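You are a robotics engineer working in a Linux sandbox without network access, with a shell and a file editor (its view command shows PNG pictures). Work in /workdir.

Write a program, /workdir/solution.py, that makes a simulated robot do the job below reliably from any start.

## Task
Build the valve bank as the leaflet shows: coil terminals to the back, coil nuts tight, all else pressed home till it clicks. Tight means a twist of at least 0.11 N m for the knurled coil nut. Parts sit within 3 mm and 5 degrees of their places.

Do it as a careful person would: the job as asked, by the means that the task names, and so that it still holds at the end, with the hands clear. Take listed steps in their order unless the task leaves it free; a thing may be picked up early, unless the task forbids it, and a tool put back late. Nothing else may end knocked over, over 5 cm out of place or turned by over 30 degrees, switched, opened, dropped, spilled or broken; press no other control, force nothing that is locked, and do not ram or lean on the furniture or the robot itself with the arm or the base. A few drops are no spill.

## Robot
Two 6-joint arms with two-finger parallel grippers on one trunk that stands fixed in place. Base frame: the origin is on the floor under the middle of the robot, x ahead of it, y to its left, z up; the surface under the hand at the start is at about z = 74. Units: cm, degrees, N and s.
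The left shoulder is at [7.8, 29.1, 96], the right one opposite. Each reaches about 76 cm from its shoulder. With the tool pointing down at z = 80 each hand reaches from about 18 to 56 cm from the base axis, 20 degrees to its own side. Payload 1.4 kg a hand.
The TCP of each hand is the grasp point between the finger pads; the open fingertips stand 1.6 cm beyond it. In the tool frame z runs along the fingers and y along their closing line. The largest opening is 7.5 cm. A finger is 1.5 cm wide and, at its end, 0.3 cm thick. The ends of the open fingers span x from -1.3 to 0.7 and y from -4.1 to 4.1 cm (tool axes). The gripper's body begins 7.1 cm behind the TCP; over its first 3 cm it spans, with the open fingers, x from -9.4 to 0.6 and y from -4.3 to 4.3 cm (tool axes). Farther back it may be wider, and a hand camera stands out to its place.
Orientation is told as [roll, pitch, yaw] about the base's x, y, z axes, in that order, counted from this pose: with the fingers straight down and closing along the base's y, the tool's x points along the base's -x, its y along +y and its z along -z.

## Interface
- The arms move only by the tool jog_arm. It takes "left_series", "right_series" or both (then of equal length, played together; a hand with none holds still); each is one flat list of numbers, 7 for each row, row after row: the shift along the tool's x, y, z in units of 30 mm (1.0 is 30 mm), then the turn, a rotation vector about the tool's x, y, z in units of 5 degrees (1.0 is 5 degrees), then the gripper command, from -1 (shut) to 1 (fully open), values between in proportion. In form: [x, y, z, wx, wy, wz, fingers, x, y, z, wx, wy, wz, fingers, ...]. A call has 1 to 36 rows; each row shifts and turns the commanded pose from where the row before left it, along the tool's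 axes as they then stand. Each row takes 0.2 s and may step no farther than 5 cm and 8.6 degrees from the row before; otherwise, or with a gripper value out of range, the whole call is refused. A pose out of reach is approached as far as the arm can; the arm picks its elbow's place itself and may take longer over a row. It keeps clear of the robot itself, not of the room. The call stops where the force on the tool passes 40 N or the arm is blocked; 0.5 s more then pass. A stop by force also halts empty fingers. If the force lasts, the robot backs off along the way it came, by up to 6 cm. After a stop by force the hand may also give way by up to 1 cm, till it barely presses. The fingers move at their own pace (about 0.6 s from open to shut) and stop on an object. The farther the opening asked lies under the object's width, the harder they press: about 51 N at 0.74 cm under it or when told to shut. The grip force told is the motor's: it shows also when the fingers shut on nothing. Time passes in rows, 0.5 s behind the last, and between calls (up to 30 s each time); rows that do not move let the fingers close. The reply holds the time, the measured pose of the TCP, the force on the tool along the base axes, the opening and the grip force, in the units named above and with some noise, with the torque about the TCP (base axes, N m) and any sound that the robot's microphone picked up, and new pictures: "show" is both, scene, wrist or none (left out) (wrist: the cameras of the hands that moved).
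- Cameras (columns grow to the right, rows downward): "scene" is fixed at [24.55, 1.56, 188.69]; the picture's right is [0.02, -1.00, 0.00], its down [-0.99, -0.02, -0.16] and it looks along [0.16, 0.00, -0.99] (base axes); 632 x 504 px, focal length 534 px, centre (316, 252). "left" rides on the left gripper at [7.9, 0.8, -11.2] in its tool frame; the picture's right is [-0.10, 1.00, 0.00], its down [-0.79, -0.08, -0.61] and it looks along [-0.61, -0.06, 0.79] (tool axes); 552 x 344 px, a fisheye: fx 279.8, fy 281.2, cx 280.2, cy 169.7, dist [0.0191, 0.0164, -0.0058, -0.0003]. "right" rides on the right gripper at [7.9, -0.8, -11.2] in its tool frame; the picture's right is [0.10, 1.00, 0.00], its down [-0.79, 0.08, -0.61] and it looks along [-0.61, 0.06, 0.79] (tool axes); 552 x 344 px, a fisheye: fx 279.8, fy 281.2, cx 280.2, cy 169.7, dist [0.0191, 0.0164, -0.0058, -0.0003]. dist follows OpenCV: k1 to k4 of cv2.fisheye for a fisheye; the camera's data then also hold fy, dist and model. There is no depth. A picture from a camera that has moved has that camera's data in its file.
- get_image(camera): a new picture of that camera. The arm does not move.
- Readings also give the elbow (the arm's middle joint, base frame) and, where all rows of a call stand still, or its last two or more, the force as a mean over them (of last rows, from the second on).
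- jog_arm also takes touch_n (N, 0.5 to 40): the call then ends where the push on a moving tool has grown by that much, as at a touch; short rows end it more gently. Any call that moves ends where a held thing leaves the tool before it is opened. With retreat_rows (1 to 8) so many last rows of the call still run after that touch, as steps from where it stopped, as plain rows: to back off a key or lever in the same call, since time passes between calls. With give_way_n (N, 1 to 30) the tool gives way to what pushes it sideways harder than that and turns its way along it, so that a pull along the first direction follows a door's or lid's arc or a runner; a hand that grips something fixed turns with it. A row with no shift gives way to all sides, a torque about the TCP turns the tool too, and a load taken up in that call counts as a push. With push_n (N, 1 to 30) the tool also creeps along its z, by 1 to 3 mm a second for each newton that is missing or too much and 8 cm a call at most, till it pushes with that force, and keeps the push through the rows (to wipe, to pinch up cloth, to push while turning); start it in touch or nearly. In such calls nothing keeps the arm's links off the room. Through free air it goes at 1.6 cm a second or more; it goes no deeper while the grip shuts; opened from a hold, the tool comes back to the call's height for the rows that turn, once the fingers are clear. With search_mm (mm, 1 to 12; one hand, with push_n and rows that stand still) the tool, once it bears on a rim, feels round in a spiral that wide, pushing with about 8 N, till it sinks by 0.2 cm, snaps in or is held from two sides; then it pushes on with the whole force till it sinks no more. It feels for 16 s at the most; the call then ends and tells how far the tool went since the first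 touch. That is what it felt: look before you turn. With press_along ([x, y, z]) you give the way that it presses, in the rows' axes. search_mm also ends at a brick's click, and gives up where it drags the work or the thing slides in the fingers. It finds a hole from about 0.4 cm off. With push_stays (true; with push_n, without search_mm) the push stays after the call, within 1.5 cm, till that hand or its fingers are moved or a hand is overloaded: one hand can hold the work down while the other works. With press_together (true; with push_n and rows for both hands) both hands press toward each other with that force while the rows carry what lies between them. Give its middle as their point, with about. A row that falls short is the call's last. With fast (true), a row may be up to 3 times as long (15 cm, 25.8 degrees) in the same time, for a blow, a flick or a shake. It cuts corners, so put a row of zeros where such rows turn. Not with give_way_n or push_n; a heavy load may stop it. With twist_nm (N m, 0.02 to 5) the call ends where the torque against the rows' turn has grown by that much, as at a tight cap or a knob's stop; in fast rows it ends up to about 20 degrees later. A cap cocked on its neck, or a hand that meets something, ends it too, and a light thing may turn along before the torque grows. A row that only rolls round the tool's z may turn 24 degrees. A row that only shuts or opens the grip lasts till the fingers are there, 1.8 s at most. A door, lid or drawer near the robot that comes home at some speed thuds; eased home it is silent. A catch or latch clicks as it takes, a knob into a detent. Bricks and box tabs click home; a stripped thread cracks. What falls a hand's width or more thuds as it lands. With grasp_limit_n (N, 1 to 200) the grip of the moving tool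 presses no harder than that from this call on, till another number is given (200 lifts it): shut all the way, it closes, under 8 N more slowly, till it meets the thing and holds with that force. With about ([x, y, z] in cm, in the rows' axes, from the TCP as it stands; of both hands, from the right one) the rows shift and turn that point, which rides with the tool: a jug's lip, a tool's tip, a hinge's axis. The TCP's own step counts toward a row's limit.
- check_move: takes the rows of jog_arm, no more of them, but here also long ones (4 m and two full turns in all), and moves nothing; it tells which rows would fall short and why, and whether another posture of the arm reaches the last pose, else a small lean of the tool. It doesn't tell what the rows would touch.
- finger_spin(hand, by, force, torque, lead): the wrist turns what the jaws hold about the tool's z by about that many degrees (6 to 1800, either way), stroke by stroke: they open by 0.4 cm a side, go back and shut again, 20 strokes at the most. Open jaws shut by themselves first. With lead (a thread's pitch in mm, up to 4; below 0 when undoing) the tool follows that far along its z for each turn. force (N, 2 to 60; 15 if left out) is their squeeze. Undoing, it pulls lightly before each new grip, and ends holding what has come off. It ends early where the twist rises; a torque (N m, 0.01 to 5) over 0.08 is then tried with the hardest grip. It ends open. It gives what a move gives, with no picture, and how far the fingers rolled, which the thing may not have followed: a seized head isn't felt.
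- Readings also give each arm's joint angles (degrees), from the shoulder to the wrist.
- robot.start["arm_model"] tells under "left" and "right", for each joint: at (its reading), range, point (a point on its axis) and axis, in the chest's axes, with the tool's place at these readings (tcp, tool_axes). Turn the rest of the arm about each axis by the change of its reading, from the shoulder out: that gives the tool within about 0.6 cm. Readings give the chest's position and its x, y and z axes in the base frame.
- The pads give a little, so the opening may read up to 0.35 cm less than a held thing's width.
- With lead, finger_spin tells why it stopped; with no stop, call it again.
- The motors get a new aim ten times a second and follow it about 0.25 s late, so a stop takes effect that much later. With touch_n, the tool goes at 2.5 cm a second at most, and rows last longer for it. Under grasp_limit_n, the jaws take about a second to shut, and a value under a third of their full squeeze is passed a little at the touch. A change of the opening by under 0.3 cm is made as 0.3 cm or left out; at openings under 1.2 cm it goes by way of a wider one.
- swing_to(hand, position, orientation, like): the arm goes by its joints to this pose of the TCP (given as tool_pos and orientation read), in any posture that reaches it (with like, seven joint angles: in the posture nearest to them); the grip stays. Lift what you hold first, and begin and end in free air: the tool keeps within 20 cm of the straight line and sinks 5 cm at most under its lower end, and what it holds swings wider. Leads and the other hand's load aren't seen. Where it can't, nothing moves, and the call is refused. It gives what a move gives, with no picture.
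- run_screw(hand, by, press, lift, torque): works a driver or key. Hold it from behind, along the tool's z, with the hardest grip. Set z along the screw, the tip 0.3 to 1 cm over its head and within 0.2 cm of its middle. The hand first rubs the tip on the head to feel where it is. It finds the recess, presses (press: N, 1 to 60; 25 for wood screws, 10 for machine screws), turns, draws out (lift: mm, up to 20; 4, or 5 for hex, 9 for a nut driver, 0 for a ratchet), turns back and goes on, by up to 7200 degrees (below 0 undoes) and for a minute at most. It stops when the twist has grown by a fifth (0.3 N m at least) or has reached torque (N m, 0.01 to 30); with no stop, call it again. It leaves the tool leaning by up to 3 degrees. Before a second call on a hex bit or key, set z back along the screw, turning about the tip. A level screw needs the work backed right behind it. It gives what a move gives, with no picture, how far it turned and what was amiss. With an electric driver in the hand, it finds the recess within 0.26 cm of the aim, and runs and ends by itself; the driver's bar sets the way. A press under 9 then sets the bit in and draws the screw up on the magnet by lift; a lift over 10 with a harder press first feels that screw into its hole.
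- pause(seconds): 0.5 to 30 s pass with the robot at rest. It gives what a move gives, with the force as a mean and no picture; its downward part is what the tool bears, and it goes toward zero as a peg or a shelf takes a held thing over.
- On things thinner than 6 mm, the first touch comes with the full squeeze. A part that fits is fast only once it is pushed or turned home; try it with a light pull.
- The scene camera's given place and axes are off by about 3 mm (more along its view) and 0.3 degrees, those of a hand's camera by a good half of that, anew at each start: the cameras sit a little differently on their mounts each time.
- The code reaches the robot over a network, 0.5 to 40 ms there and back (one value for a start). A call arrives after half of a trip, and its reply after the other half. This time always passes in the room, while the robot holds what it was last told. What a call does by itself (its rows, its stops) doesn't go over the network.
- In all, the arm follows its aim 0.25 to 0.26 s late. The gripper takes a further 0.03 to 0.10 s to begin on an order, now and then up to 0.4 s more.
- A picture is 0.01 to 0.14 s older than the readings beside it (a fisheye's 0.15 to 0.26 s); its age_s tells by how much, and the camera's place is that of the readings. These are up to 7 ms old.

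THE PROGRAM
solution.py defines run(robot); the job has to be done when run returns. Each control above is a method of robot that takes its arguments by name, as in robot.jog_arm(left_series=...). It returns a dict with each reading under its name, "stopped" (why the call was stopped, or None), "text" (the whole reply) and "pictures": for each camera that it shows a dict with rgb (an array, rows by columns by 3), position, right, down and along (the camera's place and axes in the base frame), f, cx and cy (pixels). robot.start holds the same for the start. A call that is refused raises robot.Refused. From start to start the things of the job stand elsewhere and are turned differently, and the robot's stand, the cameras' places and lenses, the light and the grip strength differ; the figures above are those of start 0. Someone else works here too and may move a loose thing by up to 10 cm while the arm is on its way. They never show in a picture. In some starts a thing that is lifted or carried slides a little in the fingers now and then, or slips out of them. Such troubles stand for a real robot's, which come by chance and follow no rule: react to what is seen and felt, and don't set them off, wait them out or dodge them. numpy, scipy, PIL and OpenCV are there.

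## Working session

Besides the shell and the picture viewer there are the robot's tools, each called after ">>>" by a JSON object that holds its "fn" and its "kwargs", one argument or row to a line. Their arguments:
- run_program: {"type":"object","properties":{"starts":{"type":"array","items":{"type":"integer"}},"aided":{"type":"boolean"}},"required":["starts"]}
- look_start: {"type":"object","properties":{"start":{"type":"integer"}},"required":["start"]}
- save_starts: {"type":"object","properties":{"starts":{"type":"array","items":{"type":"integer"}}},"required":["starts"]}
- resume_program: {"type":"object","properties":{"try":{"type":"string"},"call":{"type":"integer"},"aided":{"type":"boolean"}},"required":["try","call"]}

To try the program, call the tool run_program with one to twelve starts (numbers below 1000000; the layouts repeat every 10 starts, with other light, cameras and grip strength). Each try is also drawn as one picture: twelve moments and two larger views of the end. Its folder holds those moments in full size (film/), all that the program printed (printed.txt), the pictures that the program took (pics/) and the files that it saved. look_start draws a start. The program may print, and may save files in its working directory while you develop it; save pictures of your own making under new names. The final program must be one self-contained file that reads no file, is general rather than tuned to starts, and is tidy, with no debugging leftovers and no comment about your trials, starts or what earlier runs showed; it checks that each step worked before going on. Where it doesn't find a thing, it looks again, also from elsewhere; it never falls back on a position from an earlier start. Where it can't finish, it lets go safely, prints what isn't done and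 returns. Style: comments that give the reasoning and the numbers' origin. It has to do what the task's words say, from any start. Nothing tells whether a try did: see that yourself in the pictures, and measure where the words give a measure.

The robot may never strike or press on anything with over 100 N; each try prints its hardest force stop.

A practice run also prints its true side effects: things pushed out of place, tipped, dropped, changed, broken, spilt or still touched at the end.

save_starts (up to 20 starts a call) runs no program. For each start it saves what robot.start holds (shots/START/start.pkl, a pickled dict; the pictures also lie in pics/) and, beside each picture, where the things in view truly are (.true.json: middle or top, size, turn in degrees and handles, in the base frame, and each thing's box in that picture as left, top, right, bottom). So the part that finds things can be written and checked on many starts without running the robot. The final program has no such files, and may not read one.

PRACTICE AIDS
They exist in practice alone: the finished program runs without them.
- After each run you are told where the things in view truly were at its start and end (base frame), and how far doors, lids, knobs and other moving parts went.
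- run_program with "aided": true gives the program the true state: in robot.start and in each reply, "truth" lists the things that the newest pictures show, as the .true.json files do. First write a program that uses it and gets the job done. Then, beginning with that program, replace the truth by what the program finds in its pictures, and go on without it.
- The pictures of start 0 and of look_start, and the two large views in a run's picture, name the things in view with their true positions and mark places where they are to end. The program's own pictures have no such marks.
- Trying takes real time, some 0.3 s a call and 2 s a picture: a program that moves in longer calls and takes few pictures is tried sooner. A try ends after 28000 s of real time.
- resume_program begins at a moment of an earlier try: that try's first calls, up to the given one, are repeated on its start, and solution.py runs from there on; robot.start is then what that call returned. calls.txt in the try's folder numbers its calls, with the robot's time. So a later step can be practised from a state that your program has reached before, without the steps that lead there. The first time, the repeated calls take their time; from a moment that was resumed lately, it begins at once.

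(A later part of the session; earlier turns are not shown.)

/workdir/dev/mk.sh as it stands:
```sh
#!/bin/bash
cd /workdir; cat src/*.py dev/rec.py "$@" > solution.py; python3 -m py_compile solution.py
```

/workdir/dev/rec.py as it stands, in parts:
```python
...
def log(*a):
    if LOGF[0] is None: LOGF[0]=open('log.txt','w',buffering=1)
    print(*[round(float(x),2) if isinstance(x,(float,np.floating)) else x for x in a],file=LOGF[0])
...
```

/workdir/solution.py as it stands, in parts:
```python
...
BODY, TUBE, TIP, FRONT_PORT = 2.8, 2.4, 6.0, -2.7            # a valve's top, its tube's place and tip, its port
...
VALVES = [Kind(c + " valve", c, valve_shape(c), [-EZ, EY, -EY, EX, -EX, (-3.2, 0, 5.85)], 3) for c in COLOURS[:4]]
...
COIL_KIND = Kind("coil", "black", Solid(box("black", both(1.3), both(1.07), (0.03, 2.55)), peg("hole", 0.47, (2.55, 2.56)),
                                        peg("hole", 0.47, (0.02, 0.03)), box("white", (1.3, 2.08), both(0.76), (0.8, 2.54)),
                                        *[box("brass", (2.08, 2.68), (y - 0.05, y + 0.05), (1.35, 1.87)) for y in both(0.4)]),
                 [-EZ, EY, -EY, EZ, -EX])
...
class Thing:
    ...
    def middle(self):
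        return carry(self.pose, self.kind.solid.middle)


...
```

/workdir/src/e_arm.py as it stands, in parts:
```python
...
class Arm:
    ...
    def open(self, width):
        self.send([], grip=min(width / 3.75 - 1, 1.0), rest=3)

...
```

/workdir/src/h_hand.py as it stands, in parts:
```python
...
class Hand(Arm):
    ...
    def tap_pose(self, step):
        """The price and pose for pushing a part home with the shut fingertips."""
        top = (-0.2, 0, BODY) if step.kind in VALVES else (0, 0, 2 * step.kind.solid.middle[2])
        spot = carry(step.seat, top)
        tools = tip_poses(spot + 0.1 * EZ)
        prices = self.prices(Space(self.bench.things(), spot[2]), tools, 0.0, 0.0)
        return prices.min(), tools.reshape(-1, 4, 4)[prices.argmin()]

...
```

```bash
        """The hand with the lowest price, or the one that is already out if it is nearly as good."""
        prices = [price_for(hand)[0] + 3 * (abs(hand.q[0]) > PARK[0] - 6) for hand in self.hands]
        if min(prices) == np.inf:
            raise Snag("neither hand can get there")
        return self.use(self.hands[np.argmin(prices)])

    # -- finding

    def survey(self):
        for hand in self.hands:
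            hand.park()
        data = self.robot.get_image(camera="scene") #DEBUG
        REC.append(dict(tag='survey',t=self.hands[0].reply['time'],side='scene',pic=small(data['pictures']['scene']),truth=data.get('truth'))); log('    look',len(REC)-1,'survey') #DEBUG
        picture = Picture(data["pictures"]["scene"])
        if self.bench is None:
            self.bench = Bench(picture)
            for hand in self.hands:
                hand.bench = self.bench
            for step in self.steps:
                step.locate(self.bench.manifold.pose)
        self.bench.survey(picture, [step.kind for step in self.steps if not step.thing])

    def hunt(self, kind):
        """Goes over the bench with the hand cameras for a part that the scene camera does not show."""
        for x, y in itertools.product((46, 64, 30), (8, -8, 28, -28, 46, -46)):
            centre, hand = np.array([x, y, TABLE]), self.use(self.hands[y < 0])
            picture = hand.view(centre, 16, 0, 5)
            self.bench.find(Finder(picture, hand.others(), self.bench.covers), kind, 1, centre, 12)
            if self.at_hand(kind):
                return
        raise Snag("it is nowhere to be seen")

    def at_hand(self, kind):
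        return [thing for thing in self.bench.loose if thing.kind is kind]

    # -- fetching

    def approach(self, plan, aside):
        """Brings a hand over the part and has a close look, till the best grip is the one that the hand is set for."""
        thing, hand = plan.thing, None

        def favour(picks):
            price = sum(4.0 * (norm(picks.tool[:, :3, 3] - tool[:3, 3]) < 3) * (norm(turn_of(inverse(tool) @ picks.tool)) < 25)
                        for tool in self.failed)
            if hand is None:
                return price
            return price + 1.5 * (picks.arm != self.hands.index(hand)) + np.minimum(norm(turn_of(inverse(hand.tool) @ picks.tool)) / 20, 2)

        for _ in range(5):
            choice = plan.choose(favour, aside)
            if choice is None:
                return None
            picks, best, _ = choice
            tool = picks.tool[best]
            say('   pick',thing.kind.name,'LR'[picks.arm[best]],thing.middle,'lean',np.degrees(np.arcsin(-tool[2,0])),'yaw',np.degrees(np.arctan2(-tool[0,1],tool[1,1])),'w',plan.grips.widths[picks.grip[best]],'$',picks.price[best],plan.total,choice[2],picks.skewed[best],quiet=True) #DEBUG
            if hand is self.hands[picks.arm[best]] and norm(turn_of(inverse(hand.tool) @ tool)) < 20:
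                return choice
            hand = self.use(self.hands[picks.arm[best]])
            hand.travel(hand.raised(tool, 4.5), 7.5)
            TAG[0]='pick '+thing.kind.name #DEBUG
            picture = hand.look()
            if norm(thing.middle - self.bench.manifold.middle) < 25:
                hand.see_bank(picture)
            if not hand.see_loose(picture, thing, 2.0):
                # What a close look twice fails to show was a glint or a shadow in the scene picture.
                if any(norm(tool[:3, 3] - other[:3, 3]) < 3 for other in self.failed):
                    self.bench.mirages.append(thing)
                self.failed.append(tool)
                raise Snag("the part is not where it was")
        raise Snag("the looks at the part do not agree")

    def fetch(self, thing, step, aside=False):
        """Picks a part up, setting it down and gripping it anew until a hand holds it as its seat needs.

        With aside it is only taken to a free spot. Gives the hand, or None if no hand can take the part.
        """
        plan = Plan(self.bench, self.hands, thing, step)
        for _ in range(6):
            choice = self.approach(plan, aside)
            if choice is None:
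                return None
            picks, best, home = choice
            hand, grip = self.hands[picks.arm[best]], picks.grip[best]
            self.failed.append(picks.tool[best])
            hand.grasp(thing, picks.tool[best], carry(picks.places[picks.place[best]], plan.grips.points[grip]),
                       plan.grips.widths[grip], picks.gap[best])
            self.failed.pop()
            if home:
                return hand
            TAG[0]='put' #DEBUG
            stop = plan.stops.best(picks.arm[best], grip, plan.onward)
            place = plan.stops.places[plan.stops.place[stop]]
            if thing.kind.round:
                place = plan.stops.tool[stop] @ hand.held
                place = resting(thing.kind, place, TABLE) @ spin(EZ, (inverse(resting(thing.kind, place, TABLE)) @ place)[1, 0] * 0 + roll_between(resting(thing.kind, place, TABLE), place))
            hand.set_down(place, plan.stops.gap[stop])
            if aside:
                return hand
        raise Snag("no grip suits the seat")

    def step_for(self, kind):
        return next(step for step in self.steps if step.kind is kind and not step.thing)

    def bring_forward(self):
        """Moves parts to a free spot that the growing bank would put out of the hands' reach."""
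        for thing in [t for t in self.bench.loose if norm(t.middle - self.bench.manifold.middle) < 30]:
            last = max(k for k, step in enumerate(self.steps) if step.kind is thing.kind)
            others = self.bench.things(thing)
            bank = [Thing(step.kind, step.seat) for step in self.steps[:last] if not step.thing]
            later = pick_price(self.hands, others + bank, thing)
            if later > 9 and later > pick_price(self.hands, others, thing) + 3:
                say('== early',thing.kind.name,thing.middle,later) #DEBUG
                self.fetch(thing, self.step_for(thing.kind), aside=True)

    def make_way(self, thing):
        """For a part that no hand can take: moves a neighbour that is in the way."""
        for other in sorted(self.bench.loose, key=lambda t: norm(t.middle - thing.middle))[1:5]:
            if pick_price(self.hands, self.bench.things(thing, other), thing) < np.inf:
                say('== blocker',other.kind.name,other.middle) #DEBUG
                if self.fetch(other, self.step_for(other.kind), aside=True):
                    return
        raise Snag("no hand can take it")

    # -- building

    def place(self, step):
        """Fetches a step's part and puts it on its seat; gives the hand and whether it clicked."""
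        for _ in range(3):
            if not self.at_hand(step.kind):
                self.survey()
            if not self.at_hand(step.kind):
                self.hunt(step.kind)
            things = sorted(self.at_hand(step.kind), key=lambda t: norm(t.middle - step.seat[:3, 3])
                            + 30 * sum(norm(t.middle - tool[:3, 3]) < 3 for tool in self.failed))
            for thing in things:
                hand = self.fetch(thing, step)
                if hand:
                    TAG[0]='insert '+step.name #DEBUG
                    return hand, hand.insert(step)
            self.make_way(things[0])
        raise Snag("no hand can take it")

    def check(self, step, hand=None):
        """Measures how far a part is off its seat, from where a hand is or else from other sides; None if it is gone."""
        TAG[0]='check '+step.name #DEBUG
        off = hand.see_fitted(hand.look(), step) if hand else None
        for yaw in (0, 35, -35):
            if off is None:
                hand = self.use(self.hands[int(step.seat[1, 3] < 0)])
                off = hand.see_fitted(hand.view(step.seat[:3, 3], 8, yaw, 25), step)
        say('    off',step.name,off,[x[1:] for x in truths(hand.reply,step.thing.middle,1.5) if step.kind.name.split()[0] in x[0]]) #DEBUG
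        return off

    def secure(self, step, hand=None, clicked=False):
        """Sees to it that a part that is on its seat is home, or tight."""
        for _ in range(3):
            off = self.check(step, hand)
            if off is None and not clicked:
                self.bench.built.remove(step.thing)
                step.thing = None
                raise Snag("the part is not on its seat")
            if step.kind is NUT_KIND and not clicked:
                hand = self.handiest(lambda h: h.stroke_pose(step))
                TAG[0]='screw' #DEBUG
                hand.tighten(step)
                clicked = True
            elif off is None or off[2] < (0.3 if clicked or step.kind is COIL_KIND else 0.15):
                return
            elif step.kind is NUT_KIND:
                clicked = False
            else:
                hand = self.handiest(lambda h: h.tap_pose(step))
                clicked = hand.tap(step)
        raise Snag("the part does not go home")

    def recover(self):
        """Empties the hands and has a new look at the bench."""
        for hand in self.hands:
            try:
                hand.check_load()
                if hand.thing:
                    hand.put_away()
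            except Snag:
                if hand.thing:
                    hand.let_go(0.7)
        self.survey()

    def attempt(self, name, tries, action):
        """Tries an action, with a fresh look after each mishap; tells whether it worked."""
        for k in range(tries):
            try:
                if k:
                    self.recover()
                action()
                return True
            except (Snag, self.robot.Refused) as snag:
                print(f"{name}: {snag}")
                log('SNAG',name,snag) #DEBUG
        return False

    def build(self):
        if not self.attempt("survey", 3, self.survey):
            return
        self.attempt("clearing the way", 3, self.bring_forward)
        for step in self.steps:
            if SKIP(step): continue #DEBUG
            say('=====',step.name,self.hands[0].reply['time'],self.hands[1].reply['time'],round(time.time()-T0)); dump() #DEBUG
            if all(host.thing for host in step.hosts):
                step.done = self.attempt(step.name, 6, lambda: self.secure(step, *([] if step.thing else self.place(step))))
                if not step.done:
                    self.attempt("tidying", 2, self.recover)


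def run(robot):
    job = Job(robot)
    try:
        job.build()
    finally:
        dump() #DEBUG
        for hand in job.hands:
            job.attempt("clearing the hands", 2, hand.park)
    missing = [step.name for step in job.steps if not step.done]
    print("Not done: " + ", ".join(missing) if missing else "The valve bank is built.")
E
python3 - <<'E'
p='/workdir/src/i_job.py'; s=open(p).read()
a=s.index("            place = plan.stops.places[plan.stops.place[stop]]"); b=s.index("            hand.set_down(place, plan.stops.gap[stop])")
s=s[:a]+s[b:].replace("hand.set_down(place, plan.stops.gap[stop])","hand.set_down(plan.stops.places[plan.stops.place[stop]], plan.stops.tool[stop], plan.stops.gap[stop])",1)
open(p,'w').write(s)
p='/workdir/src/h_hand.py'; s=open(p).read()
s=s.replace('''    def set_down(self, place, gap_):
        thing = self.thing
''','''    def set_down(self, place, tool, gap_):
        """Puts the part on a place, with the hand about at this tool pose."""
        thing = self.thing
        if thing.kind.round:
            roll = inverse(place) @ tool @ self.held
            place = place @ spin(EZ, np.degrees(np.arctan2(roll[1, 0] - roll[0, 1], roll[0, 0] + roll[1, 1])))
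''')
s=s.replace("self.set_down(shift(0, 0, fall[best]) @ places[best], 0.7)","self.set_down(shift(0, 0, fall[best]) @ places[best], tools[best], 0.7)")
open(p,'w').write(s)
p='/workdir/dev/rec.py'; s=open(p).read()
s=s.replace("def say(*a):\n    log(*a); print(","def say(*a,quiet=True):\n    log(*a)\n    if not quiet: print(")
s+="T0=time.time()\ndef SKIP(step): return False\n"
open(p,'w').write(s)
E
cat dev/rec.py | tail -12
```

```text
    if not quiet: print(*[round(float(x),2) if isinstance(x,(float,np.floating)) else x for x in a])
def small(p): return {**p,'rgb':cv2.imencode('.jpg',p['rgb'],[1,97,cv2.IMWRITE_JPEG_SAMPLING_FACTOR,cv2.IMWRITE_JPEG_SAMPLING_FACTOR_444])[1].tobytes()}
def dump():
    pickle.dump([{**r,'fits':[dict(pixels=f.edges.pixels.astype('f4'),matched=f.matched.astype('f2'),share=f.share) for f in r.get('fits',[]) if hasattr(f,'edges')]} for r in REC],open('rec.pkl','wb'))
    pickle.dump(LAGS,open('lags.pkl','wb'))
def extra(reply):
    return [l for l in reply['text'].split('\n') if not l.startswith(('time','left_','right_','chest','left j','right j','stops so far'))]
def truths(reply,near,r=2.5):
    T=reply.get('truth'); T=T['things'] if isinstance(T,dict) else T
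    return [(x['name'],x['centre'],x['yaw'],x['tilt']) for x in T or [] if norm(np.array(x['centre'])-near)<r]
T0=time.time()
def SKIP(step): return Falsebash: git: command not found
bash: git: command not found
bash: git: command not found
```

```bash
cd /workdir; python3 - <<'E'
p='/workdir/src/h_hand.py'; s=open(p).read()
s=s.replace('''        top = (-0.2, 0, BODY) if step.kind in VALVES else (0, 0, 2 * step.kind.solid.middle[2])
''','''        top = (-0.2, 0, BODY) if step.kind in VALVES else (-1.15 * (step.kind is COIL_KIND), 0, 2 * step.kind.solid.middle[2])
''')
open(p,'w').write(s)
E
dev/mk.sh; cat > dev/undef.py <<'E'
# crude undefined-name check
import ast,builtins,sys
src=open(sys.argv[1]).read(); t=ast.parse(src)
top=set(dir(builtins))
for n in ast.walk(t):
    if isinstance(n,(ast.FunctionDef,ast.ClassDef)): top.add(n.name)
    elif isinstance(n,ast.Name) and isinstance(n.ctx,ast.Store): top.add(n.id)
    elif isinstance(n,ast.arg): top.add(n.arg)
    elif isinstance(n,ast.alias): top.add((n.asname or n.name).split('.')[0])
    elif isinstance(n,ast.ExceptHandler) and n.name: top.add(n.name)
print('undefined',{n.id for n in ast.walk(t) if isinstance(n,ast.Name) and n.id not in top})
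defs={n.name for n in ast.walk(t) if isinstance(n,ast.FunctionDef)}
attrs={n.attr for n in ast.walk(t) if isinstance(n,ast.Attribute) and isinstance(n.ctx,ast.Store)}|defs
print('unknown self attrs',{n.attr for n in ast.walk(t) if isinstance(n,ast.Attribute) and isinstance(n.value,ast.Name) and n.value.id in('self','hand','step','plan','picks') and n.attr not in attrs})
used={n.id for n in ast.walk(t) if isinstance(n,ast.Name) and isinstance(n.ctx,ast.Load)}|{n.attr for n in ast.walk(t) if isinstance(n,ast.Attribute) and isinstance(n.ctx,ast.Load)}
print('unused',(attrs|{n.id for s in t.body if isinstance(s,ast.Assign) for n in ast.walk(s) if isinstance(n,ast.Name) and isinstance(n.ctx,ast.Store)})-used)
E
python3 dev/undef.py solution.py
```

```text
undefined set()
unknown self attrs {'STEP'}
unused {'in_frame'}
```

>>> {"fn": "run_program", "kwargs": {
  "starts": [0,3,5,6],
  "aided": true
}}

```text
start 0: the program ran to its end; ended at 4048 s after 2294 calls; force stops 1, the hardest at 43 N; side effects: none; picture: runs/015_start0/film.png
truly, at the start (base frame, cm): plug-on coil middle [54.5, 43.7, 75.3], turned -101.0 degrees; plug-on coil middle [45.0, 22.2, 75.3], turned -78.0 degrees; plug-on coil middle [60.7, 27.3, 75.3], turned -62.0 degrees; plug-on coil middle [64.7, 11.2, 75.3], turned -83.0 degrees; blue bank valve middle [48.6, 28.3, 77.0], turned -121.0 degrees; green bank valve middle [33.7, 29.9, 75.1], turned -97.0 degrees; yellow bank valve middle [63.0, 2.0, 75.1], turned 174.0 degrees; orange bank valve middle [72.4, 33.0, 75.1], turned 80.0 degrees; knurled coil nut middle [37.4, -34.8, 74.6], turned -1.0 degrees; knurled coil nut middle [27.3, -31.9, 74.6], turned -37.0 degrees; knurled coil nut middle [59.4, -18.8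, 74.6], turned 147.0 degrees; knurled coil nut middle [42.9, -46.8, 74.6], turned -130.0 degrees; blanking plate middle [43.7, 40.4, 74.9], turned 51.0 degrees; port stopper middle [39.0, -30.4, 74.6], turned -105.0 degrees; port stopper middle [62.7, -32.1, 74.6], turned 152.0 degrees; push-in gauge middle [33.8, -27.3, 76.1], turned 105.0 degrees
truly, at the end (base frame, cm): plug-on coil middle [51.6, -6.9, 81.7], turned -90.0 degrees; plug-on coil middle [51.6, 7.6, 81.7], turned -94.0 degrees; plug-on coil middle [51.6, -2.0, 81.7], turned -91.0 degrees; plug-on coil middle [51.6, 3.0, 81.7], turned -83.0 degrees; blue bank valve middle [48.5, 7.6, 80.6], turned -90.0 degrees; green bank valve middle [48.5, 2.8, 80.6], turned -90.0 degrees; yellow bank valve middle [48.5, -2.0, 80.7], turned -91.0 degrees; orange bank valve middle [48.5, -6.9, 80.6], turned -90.0 degrees; knurled coil nut middle [50.9, 2.9, 83.8], turned 61.0 degrees; knurled coil nut middle [50.9, -2.0, 83.6], turned -9.0 degrees; knurled coil nut middle [50.9, 7.6, 83.6], turned 61.0 degrees; knurled coil nut middle [50.9, -6.9, 83.6], turned 53.0 degrees; blanking plate middle [48.5, -11.6, 78.5], turned -90.0 degrees; port stopper middle [45.9, -1.9, 81.0], turned -161.0 degrees; port stopper middle [45.8, -6.8, 80.8], turned -126.0 degrees; push-in gauge middle [33.8, -27.3, 76.1], turned 105.0 degrees
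nut on the blue valve: the nut does not come tight
nut on the blue valve: the nut does not come tight
nut on the blue valve: the nut does not come tight
nut on the blue valve: the nut does not come tight
nut on the blue valve: the nut does not come tight
nut on the blue valve: the nut does not come tight
nut on the green valve: the nut does not come tight
nut on the green valve: the nut does not come tight
nut on the green valve: the nut does not come tight
nut on the green valve: the nut does not come tight
nut on the green valve: the nut does not come tight
nut on the green valve: the nut does not come tight
front silencer: the part slipped out of the fingers
gauge: the part is not where it was
gauge: the part is not where it was
gauge: the arm was stopped on its way
gauge: the arm was stopped on its way
gauge: the part is not where it was
gauge: the arm was stopped on its way
Not done: nut on the blue valve, nut on the green valve, gauge, nipple

start 3: the program ran to its end; ended at 3304 s after 1980 calls; force stops 1, the hardest at 40 N; side effects: none; picture: runs/015_start3/film.png
truly, at the start (base frame, cm): plug-on coil middle [43.8, 31.4, 75.3], turned -115.0 degrees; plug-on coil middle [48.0, 38.1, 75.3], turned -102.0 degrees; plug-on coil middle [62.0, 27.4, 75.3], turned -85.0 degrees; plug-on coil middle [58.2, 9.8, 75.3], turned -110.0 degrees; blue bank valve middle [46.3, 25.1, 77.0], turned -60.0 degrees; green bank valve middle [61.3, 51.4, 75.1], turned -179.0 degrees; yellow bank valve middle [33.3, -9.5, 75.1], turned 46.0 degrees; orange bank valve middle [30.5, 33.4, 75.1], turned -114.0 degrees; knurled coil nut middle [63.2, -10.5, 74.6], turned 164.0 degrees; knurled coil nut middle [36.0, -22.0, 74.6], turned 32.0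 degrees; knurled coil nut middle [69.1, -34.2, 74.6], turned -28.0 degrees; knurled coil nut middle [46.8, -36.1, 74.6], turned 163.0 degrees; blanking plate middle [55.0, 36.1, 74.9], turned 151.0 degrees; port stopper middle [65.2, -19.1, 74.6], turned -42.0 degrees; port stopper middle [35.8, -36.3, 74.6], turned 145.0 degrees; push-in gauge middle [50.4, -49.3, 76.1], turned 176.0 degrees
truly, at the end (base frame, cm): plug-on coil middle [51.6, -1.9, 81.7], turned -90.0 degrees; plug-on coil middle [51.6, -6.7, 81.7], turned -89.0 degrees; plug-on coil middle [51.5, 3.0, 81.8], turned -91.0 degrees; plug-on coil middle [51.6, 7.6, 81.7], turned -97.0 degrees; blue bank valve middle [48.5, 7.6, 80.6], turned -90.0 degrees; green bank valve middle [48.5, 2.9, 80.7], turned -90.0 degrees; yellow bank valve middle [48.5, -2.0, 80.6], turned -90.0 degrees; orange bank valve middle [48.5, -6.8, 80.6], turned -90.0 degrees; knurled coil nut middle [57.2, 8.3, 74.6], turned 120.0 degrees; knurled coil nut middle [50.9, 7.6, 83.6], turned 103.0 degrees; knurled coil nut middle [69.1, -34.2, 74.6], turned -28.0 degrees; knurled coil nut middle [50.9, 3.0, 83.7], turned 73.0 degrees; blanking plate middle [48.5, -11.6, 78.6], turned -91.0 degrees; port stopper middle [45.8, -2.0, 80.8], turned -125.0 degrees; port stopper middle [45.8, -6.8, 80.8], turned -179.0 degrees; push-in gauge middle [50.5, 13.0, 78.5], turned 102.0 degrees
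nut on the blue valve: the nut does not come tight
nut on the blue valve: the nut does not come tight
nut on the blue valve: the part is not on its seat
nut on the blue valve: the part is not where it was
nut on the green valve: the nut does not come tight
nut on the yellow valve: the part is not where it was
nut on the yellow valve: no hand can take it
nut on the yellow valve: no hand can take it
nut on the yellow valve: no hand can take it
nut on the yellow valve: no hand can take it
nut on the yellow valve: no hand can take it
nut on the orange valve: no hand can take it
nut on the orange valve: no hand can take it
nut on the orange valve: no hand can take it
nut on the orange valve: no hand can take it
nut on the orange valve: no hand can take it
nut on the orange valve: no hand can take it
back silencer: the part is not where it was
gauge: the part does not find its seat
gauge: the part sits askew in the fingers
gauge: the part does not find its seat
nipple: the arm was stopped
nipple: the fingers missed the part
nipple: the fingers missed the part
nipple: the part sits askew in the fingers
Not done: nut on the yellow valve, nut on the orange valve

start 5: the program ran to its end; ended at 3907 s after 2334 calls; force stops 2, the hardest at 40 N; side effects: none; picture: runs/015_start5/film.png
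truly, at the start (base frame, cm): plug-on coil middle [59.7, 35.2, 75.3], turned -8.0 degrees; plug-on coil middle [60.3, 22.8, 75.3], turned -76.0 degrees; plug-on coil middle [44.0, 27.7, 75.3], turned -81.0 degrees; plug-on coil middle [51.0, 22.1, 75.3], turned -53.0 degrees; blue bank valve middle [36.8, 23.5, 77.0], turned -90.0 degrees; green bank valve middle [57.7, 45.1, 75.1], turned 46.0 degrees; yellow bank valve middle [36.3, -1.6, 75.1], turned -20.0 degrees; orange bank valve middle [33.7, 35.1, 75.1], turned -2.0 degrees; knurled coil nut middle [63.2, -40.7, 74.6], turned -123.0 degrees; knurled coil nut middle [63.3, -35.7, 74.6], turned 58.0 degrees; knurled coil nut middle [57.0, -28.5, 74.6], turned -67.0 degrees; knurled coil nut middle [34.4, -30.7, 74.6], turned 175.0 degrees; blanking plate middle [33.0, 12.1, 74.9], turned 57.0 degrees; port stopper middle [57.2, -16.7, 74.6], turned -93.0 degrees; port stopper middle [37.3, -20.3, 74.6], turned -71.0 degrees; push-in gauge middle [59.4, 0.4, 76.1], turned -179.0 degrees
truly, at the end (base frame, cm): plug-on coil middle [51.6, -11.8, 81.7], turned -89.0 degrees; plug-on coil middle [51.6, -2.3, 81.8], turned -92.0 degrees; plug-on coil middle [51.6, -7.0, 81.7], turned -90.0 degrees; plug-on coil middle [51.6, 2.6, 81.7], turned -92.0 degrees; blue bank valve middle [48.5, 2.6, 80.7], turned -90.0 degrees; green bank valve middle [48.5, -2.2, 80.7], turned -91.0 degrees; yellow bank valve middle [48.5, -7.0, 80.6], turned -90.0 degrees; orange bank valve middle [48.5, -11.8, 80.6], turned -90.0 degrees; knurled coil nut middle [50.9, -11.8, 83.6], turned 31.0 degrees; knurled coil nut middle [50.9, -7.0, 83.6], turned 176.0 degrees; knurled coil nut middle [50.9, 2.6, 83.6], turned 19.0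 degrees; knurled coil nut middle [50.8, -2.2, 83.7], turned -158.0 degrees; blanking plate middle [48.5, -16.6, 78.5], turned -90.0 degrees; port stopper middle [45.8, -7.0, 80.8], turned -180.0 degrees; port stopper middle [45.8, -11.8, 80.8], turned -114.0 degrees; push-in gauge middle [59.8, 1.6, 76.0], turned 141.0 degrees
green valve: the fingers missed the part
orange valve: the arm was stopped
orange valve: the fingers missed the part
orange valve: the arm was stopped
nut on the blue valve: the nut does not come tight
front silencer: the part does not find its seat
front silencer: the part does not go home
front silencer: the part does not go home
front silencer: the part does not go home
front silencer: the part does not go home
front silencer: the part does not go home
gauge: the fingers missed the part
gauge: the part is not where it was
gauge: no hand can take it
gauge: no hand can take it
gauge: no hand can take it
gauge: the part is not where it was
Not done: front silencer, gauge, nipple

start 6: the program ran to its end; ended at 3808 s after 2327 calls; force stops 1, the hardest at 40 N; side effects: none; picture: runs/015_start6/film.png
truly, at the start (base frame, cm): plug-on coil middle [66.1, 22.6, 75.3], turned -87.0 degrees; plug-on coil middle [56.2, 22.9, 75.3], turned -110.0 degrees; plug-on coil middle [48.6, 7.2, 75.3], turned -111.0 degrees; plug-on coil middle [65.2, 6.1, 75.3], turned -61.0 degrees; blue bank valve middle [37.5, 2.0, 77.0], turned -106.0 degrees; green bank valve middle [40.9, 28.0, 75.1], turned 80.0 degrees; yellow bank valve middle [63.0, -3.9, 75.1], turned -66.0 degrees; orange bank valve middle [42.5, 16.3, 77.0], turned -117.0 degrees; knurled coil nut middle [37.8, -14.8, 74.6], turned -75.0 degrees; knurled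 coil nut middle [34.0, -48.8, 74.6], turned 84.0 degrees; knurled coil nut middle [37.4, -24.3, 74.6], turned -151.0 degrees; knurled coil nut middle [37.6, -29.6, 74.6], turned -17.0 degrees; blanking plate middle [60.0, 29.8, 74.9], turned 124.0 degrees; port stopper middle [63.2, -54.8, 74.6], turned 101.0 degrees; port stopper middle [39.6, -40.9, 74.6], turned -64.0 degrees; push-in gauge middle [34.0, -41.9, 76.1], turned -158.0 degrees
truly, at the end (base frame, cm): plug-on coil middle [51.6, -17.0, 81.7], turned -93.0 degrees; plug-on coil middle [51.7, -12.2, 81.7], turned -89.0 degrees; plug-on coil middle [51.6, -7.4, 81.7], turned -91.0 degrees; plug-on coil middle [65.2, 6.1, 75.3], turned -61.0 degrees; blue bank valve middle [48.5, -7.4, 80.6], turned -90.0 degrees; green bank valve middle [48.6, -12.2, 80.7], turned -90.0 degrees; yellow bank valve middle [48.5, -17.0, 80.6], turned -90.0 degrees; orange bank valve middle [48.5, -21.8, 80.6], turned -90.0 degrees; knurled coil nut middle [50.9, -7.4, 84.2], turned -59.0 degrees; knurled coil nut middle [32.5, -49.6, 75.0], turned -9.0 degrees; knurled coil nut middle [51.6, -19.4, 78.2], turned 33.0 degrees; knurled coil nut middle [51.1, -12.2, 84.2], turned -141.0 degrees; blanking plate middle [48.5, -26.6, 78.5], turned -90.0 degrees; port stopper middle [45.8, -21.8, 80.8], turned 156.0 degrees; port stopper middle [49.2, -18.9, 78.2], turned -66.0 degrees; push-in gauge middle [34.8, -41.9, 76.0], turned 132.0 degrees
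clearing the way: the part is not where it was
coil on the orange valve: no hand can take it
coil on the orange valve: no hand can take it
coil on the orange valve: no hand can take it
coil on the orange valve: no hand can take it
coil on the orange valve: no hand can take it
coil on the orange valve: no hand can take it
nut on the blue valve: the nut does not come tight
nut on the blue valve: the nut does not come tight
nut on the blue valve: the nut does not come tight
nut on the blue valve: the nut does not come tight
nut on the blue valve: the nut does not come tight
nut on the blue valve: the nut does not come tight
nut on the green valve: the part is not where it was
nut on the green valve: the nut does not come tight
nut on the green valve: the part is not on its seat
nut on the green valve: the fingers missed the part
nut on the green valve: the part is not on its seat
nut on the green valve: the part does not find its seat
nut on the yellow valve: the nut does not come tight
nut on the yellow valve: the nut does not come tight
nut on the yellow valve: the nut does not come tight
nut on the yellow valve: the part is not on its seat
nut on the yellow valve: no hand can take it
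nut on the yellow valve: no hand can take it
back silencer: the fingers missed the part
back silencer: the part sits askew in the fingers
back silencer: the part does not find its seat
front silencer: the part does not find its seat
front silencer: the part does not find its seat
front silencer: the part does not find its seat
front silencer: the part does not find its seat
front silencer: the part does not find its seat
front silencer: the part does not find its seat
Not done: coil on the orange valve, nut on the blue valve, nut on the green valve, nut on the yellow valve, nut on the orange valve, front silencer, gauge, nipple
```

```bash
cd /workdir; cat > dev/lg.sh <<'E'
#!/bin/bash
# lg.sh RUN 'from' 'to' [grep -v pattern]
sed -n "/===== $2/,/===== ${3:-zzz}/p" /workdir/runs/$1/log.txt | grep -v "${4:-poise\|pulse\|obs \|held \|look \|found \|fitted\|press [0-9]}" | sed 's/; the commanded pose is now the measured one//; s/  */ /g' | cut -c1-${W:-190}
E
chmod +x dev/lg.sh; grep "=====" runs/015_start0/log.txt; dev/lg.sh 015_start0 'nut on the blue' 'nut on the green' | head -75
```

```text
===== blue valve 90.2 14.5 59
===== green valve 136.7 14.5 85
===== yellow valve 224.7 14.5 140
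===== orange valve 241.5 385.3 221
===== plate 455.9 537.3 304
===== coil on the blue valve 588.7 638.4 350
===== coil on the green valve 691.0 647.9 377
===== coil on the yellow valve 735.9 647.9 403
===== coil on the orange valve 778.5 647.9 426
===== nut on the blue valve 825.6 647.9 451
===== nut on the green valve 1503.3 901.2 737
===== nut on the yellow valve 2105.4 1788.9 987
===== nut on the orange valve 2105.4 2491.1 1147
===== stopper in the yellow valve 2105.4 2836.3 1299
===== stopper in the orange valve 2105.4 2896.1 1335
===== back silencer 2105.4 2982.9 1379
===== front silencer 2105.4 3065.7 1419
===== gauge 3209.2 3102.9 1491
===== nut on the blue valve 825.6 647.9 451
 pick nut R [ 58.99 -19.25 74.61] lean 40.0 yaw 30.0 w 2.05 $ 1.7 4.9 True False
 find nut 1.94 [-0.31 -0.15 0. ] 0
 pick nut R [ 58.72 -19.41 74.61] lean 40.0 yaw 29.76 w 2.05 $ 1.7 4.9 True False
 touch True 0.04 -0.22
 grasp nut width 1.95 2.05 50.8 [-0.08 0.06 0.21 -0.15 -0.15 -0.01]
 entry 3 [ 0.14 0.14 1.1 0.64 -0.76 0.39]
 pressed nut on the blue valve False [ 0.03 0.12 0.72 0.15 -1.01 75.44]
 off nut on the blue valve [-0. -0.01 0.52 0.31 0.3 -0.01] [([50.9, 7.7, 84.2], 99.0, 0)]
 stroke 6.77 165.0 20.0 60.0
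 stroke 0.57 [0.11 0.1 0.44] turned 0.0 z 0.44 3.86 0 [([50.9, 7.7, 84.2], 99.0, 0)]
 stroke 0.57 [ 0.05 -0.05 0.69] turned 0.0 z 0.69 3.86 0 [([50.9, 7.7, 84.2], 99.0, 0)]
 stroke 0.57 [0.09 0.11 0.42] turned 0.0 z 0.42 3.86 0 [([50.9, 7.7, 84.2], 99.0, 0)]
SNAG nut on the blue valve the nut does not come tight
 off nut on the blue valve [ 0.01 0. 0.51 -0.05 -0. 0. ] [([50.9, 7.7, 84.2], 99.0, 0)]
 stroke 6.74 165.0 20.0 60.0
 stroke 0.57 [ 0.04 0.17 -0.26] turned 163.92 z -0.45 1.99 0 [([50.9, 7.5, 84.1], -65.0, 1)]
 stroke 0.51 [-0.25 0.32 -0.44] turned 0.0 z -0.44 3.78 0 [([50.9, 7.5, 84.1], -65.0, 1)]
 stroke 0.51 [-0.03 0.15 0.12] turned 163.98 z -0.02 1.99 0 [([50.9, 7.6, 84.1], 129.0, 1)]
 stroke 0.45 [-0.27 0.35 -0.57] turned 0.0 z -0.57 3.78 0 [([50.9, 7.6, 84.1], 128.0, 1)]
 stroke 0.45 [0. 0.32 0.2 ] turned 163.2 z 0.03 2.03 0 [([50.9, 7.6, 84.0], -36.0, 1)]
 stroke 0.4 [-0.03 0.22 -0.34] turned 0.0 z -0.34 3.82 0 [([50.9, 7.7, 84.0], -37.0, 1)]
 stroke 0.4 [ 0.03 0.31 -0.16] turned 163.23 z -0.6 1.99 0 [([50.9, 7.7, 84.0], 164.0, 1)]
 stroke 0.34 [-0.03 0.22 -0.72] turned 0.0 z -0.72 3.78 0 [([50.9, 7.6, 83.9], 164.0, 0)]
 stroke 0.34 [-0.21 0.2 -0.48] turned 0.0 z -0.48 3.78 0 [([50.9, 7.6, 83.9], 164.0, 0)]
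 stroke 0.34 [ 0.1 0.3 -0.38] turned 0.0 z -0.38 3.78 0 [([50.9, 7.6, 83.9], 164.0, 0)]
SNAG nut on the blue valve the nut does not come tight
 off nut on the blue valve [-0. 0.01 0.29 -0.14 -0.14 -0. ] [([50.9, 7.6, 83.9], 164.0, 0)]
 stroke 6.73 165.0 20.0 60.0
 stroke 0.34 [-0.34 0.55 -0.47] turned 0.0 z -0.47 3.86 0 [([50.9, 7.6, 83.9], 164.0, 0)]
 stroke 0.34 [-0.35 0.38 -0.47] turned 0.0 z -0.47 3.86 0 [([50.9, 7.6, 83.9], 164.0, 0)]
 stroke 0.34 [-0.15 0.19 -0.65] turned 0.0 z -0.65 3.86 0 [([50.9, 7.6, 83.9], 164.0, 0)]
SNAG nut on the blue valve the nut does not come tight
 off nut on the blue valve [-0.01 0. 0.32 -0.26 -0.53 0. ] [([50.9, 7.6, 83.9], 164.0, 0)]
 stroke 6.73 165.0 20.0 60.0
 stroke 0.34 [-0.2 0.19 -0.56] turned 0.0 z -0.56 3.86 0 [([50.9, 7.6, 83.9], 164.0, 0)]
 stroke 0.34 [-0.13 0.38 -0.38] turned 0.0 z -0.38 3.86 0 [([50.9, 7.6, 83.9], 164.0, 0)]
 stroke 0.34 [-0.01 0.33 -0.52] turned 0.0 z -0.52 3.86 0 [([50.9, 7.6, 83.9], 164.0, 0)]
SNAG nut on the blue valve the nut does not come tight
 off nut on the blue valve [ 0.03 0. 0.26 0.01 0.29 -0. ] [([50.9, 7.6, 83.9], 164.0, 0)]
 stroke 6.73 165.0 20.0 60.0
 stroke 0.34 [-0.07 0.07 -0.24] turned 162.98 z -0.5 2.03 0 [([50.9, 7.7, 83.9], 1.0, 0)]
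 stroke 0.28 [-0.07 0.24 -0.29] turned 164.0 z -0.45 1.99 0 [([50.9, 7.6, 83.8], -165.0, 0)]
 stroke 0.23 [-0.05 0.19 -0.34] turned 0.0 z -0.34 3.78 0 [([50.9, 7.6, 83.8], -166.0, 0)]
 stroke 0.23 [-0.03 0.18 0.03] turned 163.32 z -0.31 1.99 0 [([50.9, 7.6, 83.8], 31.0, 1)]
 stroke 0.17 [-0.09 0.26 -0.15] turned 162.94 z -0.39 2.03 0 [([50.9, 7.6, 83.7], -134.0, 0)]
 stroke 0.11 [0.11 0.26 0.02] turned 163.02 z -0.22 1.99 0 [([50.9, 7.6, 83.7], 62.0, 0)]
 stroke 0.06 [-0.12 0.34 -0.47] turned 0.0 z -0.47 3.78 0 [([50.9, 7.6, 83.7], 61.0, 0)]
 stroke 0.06 [-0.03 0.35 -0.42] turned 0.0 z -0.42 3.78 0 [([50.9, 7.6, 83.7], 61.0, 0)]
 stroke 0.06 [-0.06 0.23 -0.51] turned 0.0 z -0.51 3.78 0 [([50.9, 7.6, 83.6], 61.0, 0)]
SNAG nut on the blue valve the nut does not come tight
 off nut on the blue valve [ 0.01 0.01 -0. -0.47 -0.06 0. ] [([50.9, 7.6, 83.6], 61.0, 0)]
 stroke 6.73 165.0 20.0 60.0
 stroke 0.06 [-0.16 0.19 -0.5 ] turned 0.0 z -0.5 3.9 0 [([50.9, 7.6, 83.6], 61.0, 0)]
 stroke 0.06 [-0.09 0.34 -0.5 ] turned 0.0 z -0.5 3.9 0 [([50.9, 7.6, 83.6], 61.0, 0)]
 stroke 0.06 [-0.04 0.22 -0.55] turned 0.0 z -0.55 3.9 0 [([50.9, 7.6, 83.6], 61.0, 0)]
SNAG nut on the blue valve the nut does not come tight
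===== nut on the green valve 1503.3 901.2 737
```

```bash
cd /workdir; dev/lg.sh 015_start0 'nut on the yellow' 'nut on the orange' | tail -12;  dev/lg.sh 015_start0 'stopper in the yellow' | head -120
```

```text
 stroke 0.24 [0.02 0.05 0.26] turned 118.5 z 0.27 2.03 0 [([50.9, -2.1, 83.8], -142.0, 1)]
 stroke 0.2 [-0.13 0.21 0.36] turned 118.87 z 0.27 1.99 0 [([50.9, -2.0, 83.8], 100.0, 0)]
 stroke 0.16 [-0.08 0.07 0.13] turned 117.53 z 0.08 2.03 0 [([50.9, -2.0, 83.7], -18.0, 0)]
 stroke 0.12 [-0.25 0.07 0.03] turned 117.67 z 0.04 2.03 0 [([50.9, -2.1, 83.7], -137.0, 0)]
 stroke 0.07 [-0.37 -0.05 -0.38] turned 0.0 z -0.38 3.82 0 [([50.9, -2.1, 83.7], -137.0, 1)]
 stroke 0.07 [-0.16 0.01 -0.19] turned 117.65 z -0.18 1.99 0 [([50.9, -2.1, 83.6], 105.0, 1)]
 !! ['stopped in row 18 (right hand): the torque grew by the amount asked']
 stroke 0.03 [-0.26 0.11 -0.27] turned 117.66 z -0.25 1.95 1 [([50.9, -2.0, 83.6], -4.0, 0)]
 !! ['stopped in row 3 (right hand): the torque grew by the amount asked']
 stroke 0 [-0.18 -0.02 -0.22] turned 9.28 z -0.2 1.95 2 [([50.9, -2.1, 83.6], -8.0, 0)]
 off nut on the yellow valve [-0.02 0. 0.02 0.06 0.14 0. ] [([50.9, -2.1, 83.6], -8.0, 0)]
===== nut on the orange valve 2105.4 2491.1 1147
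===== stopper in the yellow valve 2105.4 2836.3 1299
 pick stopper R [ 38.56 -30.61 74.63] lean -20.0 yaw 75.08 w 1.26 $ 1.7 8.25 True False
 find stopper 3.02 [-0.37 -0.37 -0. ] 0
 pick stopper R [ 38.26 -30.93 74.63] lean -20.0 yaw 72.95 w 1.26 $ 1.7 8.25 True False
 touch True 0.13 -0.03
 grasp stopper width 1.17 1.26 50.9 [ 0.06 0.15 -0.04 0.55 -0.8 0.39]
 entry 2 [0.02 0.17 0.32 0.15 0.24 0.09]
 !! ['stopped in row 2 (right hand): the arm was blocked']
 !! ['stopped in row 5 (right hand): the arm was blocked']
 !! ['stopped in row 6 (right hand): the arm was blocked']
 !! ['stopped in row 7 (right hand): the arm was blocked']
 pressed stopper in the yellow valve False [-0.04 -0.02 0.23 1.29 -1.1 15.11]
 !! ['stopped in row 12 (right hand): the force on the tool passed its limit at 43 N (the readings are from after the stop)']
 off stopper in the yellow valve [-0. -0.01 0.09 0.12 -0.03 -0.01] [([45.9, -1.9, 81.0], -161.0, 1)]
===== stopper in the orange valve 2105.4 2896.1 1335
 pick stopper R [ 62.11 -32.42 74.63] lean 30.0 yaw -29.94 w 1.26 $ 0.44 25.94 False False
 find stopper 2.49 [-0.18 -0.37 -0. ] 0
 pick stopper R [ 62.01 -32.69 74.63] lean 30.0 yaw -28.18 w 1.26 $ 0.44 25.94 False False
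 touch True 0.13 -0.32
 grasp stopper width 1.13 1.26 50.9 [ 0.21 -0.3 0.15 0.57 -0.52 -0.33]
 pick stopper R [ 35.76 -13.75 74.63] lean -30.0 yaw 120.71 w 1.26 $ 1.78 7.33 True False
 find stopper 3.29 [ 0.37 -0.18 0. ] 0
 pick stopper R [ 36.02 -13.9 74.63] lean -30.0 yaw 119.83 w 1.26 $ 1.78 7.33 True False
 touch True 0.03 0.18
 grasp stopper width 1.13 1.26 51.2 [-0. -0.14 -0.19 0.13 0.6 -0.27]
 entry 2 [ 0.24 0.04 0.74 0.74 -0.36 0.02]
 !! ['stopped in row 2 (right hand): the arm was blocked']
 !! ['stopped in row 6 (right hand): the arm was blocked']
 !! ['heard: snap', 'stopped in row 6 (right hand): the arm was blocked']
 pressed stopper in the orange valve True [-0.19 0.01 0.05 0.9 -0.16 59.82]
 off stopper in the orange valve [ 0. -0. 0.06 0.41 0.12 -0.01] [([45.8, -6.8, 80.8], -126.0, 0)]
===== back silencer 2105.4 2982.9 1379
 pick silencer R [ 63.23 -26.02 74.86] lean 30.0 yaw 37.92 w 1.72 $ 0.52 23.11 False False
 find silencer 2.69 [-0.25 -0.25 -0. ] 0
 pick silencer R [ 63.2 -26.17 74.86] lean 30.0 yaw 39.14 w 1.72 $ 0.6 23.19 False False
 touch True 0.08 -0.33
 grasp silencer width 1.68 1.72 51.1 [ 0.21 -0.25 0.36 0.46 -0.33 0.02]
 pick silencer R [ 35.17 -14.04 74.86] lean -30.0 yaw 119.7 w 1.72 $ 1.78 5.76 True False
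 find silencer 3.85 [0.51 0. 0. ] 0
 pick silencer R [ 35.8 -14.01 74.86] lean -30.0 yaw 119.21 w 1.72 $ 1.78 5.76 True False
 touch True 0.28 0.15
 grasp silencer width 1.68 1.72 50.7 [ 0.25 -0.06 0.07 0.65 -0.05 -0.49]
 entry 2 [ 0.26 0.08 0.73 0.4 -0.68 -0.08]
 !! ['stopped in row 2 (right hand): the arm was blocked']
 !! ['heard: snap', 'stopped in row 5 (right hand): the arm was blocked']
 pressed back silencer True [-0.02 -0.06 0.2 0.15 0.05 -0.06]
 off back silencer [-0.02 0.03 0.01 -0.5 -0.85 -0. ] []
===== front silencer 2105.4 3065.7 1419
 pick silencer R [ 60.82 -38.05 74.86] lean 25.0 yaw 8.0 w 4.6 $ 0.25 25.77 False False
 find silencer 2.23 [-0.25 -0.51 -0. ] 0
 pick silencer R [ 60.67 -38.47 74.86] lean 25.0 yaw 8.17 w 4.6 $ 0.25 25.77 False False
 touch True 0.12 -0.36
 grasp silencer width 4.91 4.6 51.2 [ 0.26 -0.06 0.4 0.28 -0.51 0.08]
SNAG front silencer the part slipped out of the fingers
 pick silencer L [ 27.85 -14.56 74.86] lean -30.0 yaw 44.98 w 1.72 $ 1.78 5.76 True False
 find silencer 3.57 [-0.51 0. -0. ] 0
 pick silencer L [ 27.52 -14.5 74.86] lean -30.0 yaw 42.52 w 1.72 $ 1.78 5.76 True False
 touch True 0.28 0.56
 grasp silencer width 1.68 1.72 51.0 [-0.1 0.08 -0.2 1.14 -1.13 -0.57]
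 entry 1 [ 0.18 -0.29 1.26 -1.46 -0.62 -0.55]
 !! ['stopped in row 2 (left hand): the arm was blocked']
 !! ['stopped in row 5 (left hand): the arm was blocked']
 !! ['stopped in row 6 (left hand): the arm was blocked']
 !! ['stopped in row 7 (left hand): the arm was blocked']
 pressed front silencer False [ 0.09 -0.34 1.72 -1.86 -1.97 -15.43]
 entry 1 [ 0.14 -0.1 0.82 -0.32 0.76 0.44]
 !! ['stopped in row 2 (left hand): the arm was blocked']
 !! ['stopped in row 6 (left hand): the arm was blocked']
 !! ['stopped in row 6 (left hand): the arm was blocked']
 pressed front silencer False [ 0.01 -0.04 1.64 -0.09 0.79 0.83]
 entry 2 [ 0.15 -0.16 0.94 -0.58 -0.57 0.14]
 !! ['heard: snap']
 pressed front silencer True [ 0.28 -0.49 0.3 -1.52 -0.26 -0.08]
 off front silencer [-0.02 -0. 0.27 -0.09 -0.62 0. ] []
===== gauge 3209.2 3102.9 1491
 pick gauge L [ 33.39 -27.49 76.09] lean 40.0 yaw -60.0 w 3.9 $ 1.45 2.85 True False
 find gauge 2.83 [ 0.28 -1.41 -0. ] 0
 pick gauge L [ 33.76 -28.7 76.09] lean 40.0 yaw -56.45 w 3.9 $ 2.83 4.23 True False
SNAG gauge the part is not where it was
 pick gauge L [ 33.39 -27.49 76.09] lean 40.0 yaw -90.0 w 3.9 $ 2.52 3.92 True False
 find gauge 2.9 [-0.28 -1.97 -0. ] 0
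SNAG gauge the part is not where it was
 !! ["left hand out of reach, approached as far as the arm can: row 24 (row 24: the arm would meet the robot's body; short by 0.6 cm and 2.0 degrees)"]
 !! ["left hand out of reach, approached as far as the arm can: row 1 (row 1: the arm would meet the robot's body; short by 0.6 cm and 2.0 degrees)"]
 !! ["left hand out of reach, approached as far as the arm can: row 7 (row 7: the arm would meet the robot's body; short by 1.2 cm and 0.0 degrees)"]
SNAG gauge the arm was stopped on its way
 !! ["left hand out of reach, approached as far as the arm can: row 24 (row 24: the arm would meet the robot's body; short by 0.4 cm and 1.0 degrees)"]
 !! ["left hand out of reach, approached as far as the arm can: row 2 (row 2: the arm would meet the robot's body; short by 0.8 cm and 3.0 degrees)"]
 !! ["left hand out of reach, approached as far as the arm can: row 5 (row 5: the arm would meet the robot's body; short by 0.4 cm and 0.0 degrees)"]
SNAG gauge the arm was stopped on its way
 pick gauge L [38.17 55.9 75.51] lean -15.27 yaw 74.86 w 3.9 $ 0.97 2.37 True False
 find gauge 0.02 [ 1.97 1.69 -0. ] 1
SNAG gauge the part is not where it was
 !! ["left hand out of reach, approached as far as the arm can: row 24 (row 24: the arm would meet the robot's body; short by 0.9 cm and 3.0 degrees)"]
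 !! ["left hand out of reach, approached as far as the arm can: row 2 (row 2: the arm would meet the robot's body; short by 0.5 cm and 2.0 degrees)"]
 !! ["left hand out of reach, approached as far as the arm can: row 7 (row 7: the arm would meet the robot's body; short by 1.0 cm and 0.0 degrees)"]
SNAG gauge the arm was stopped on its way
```

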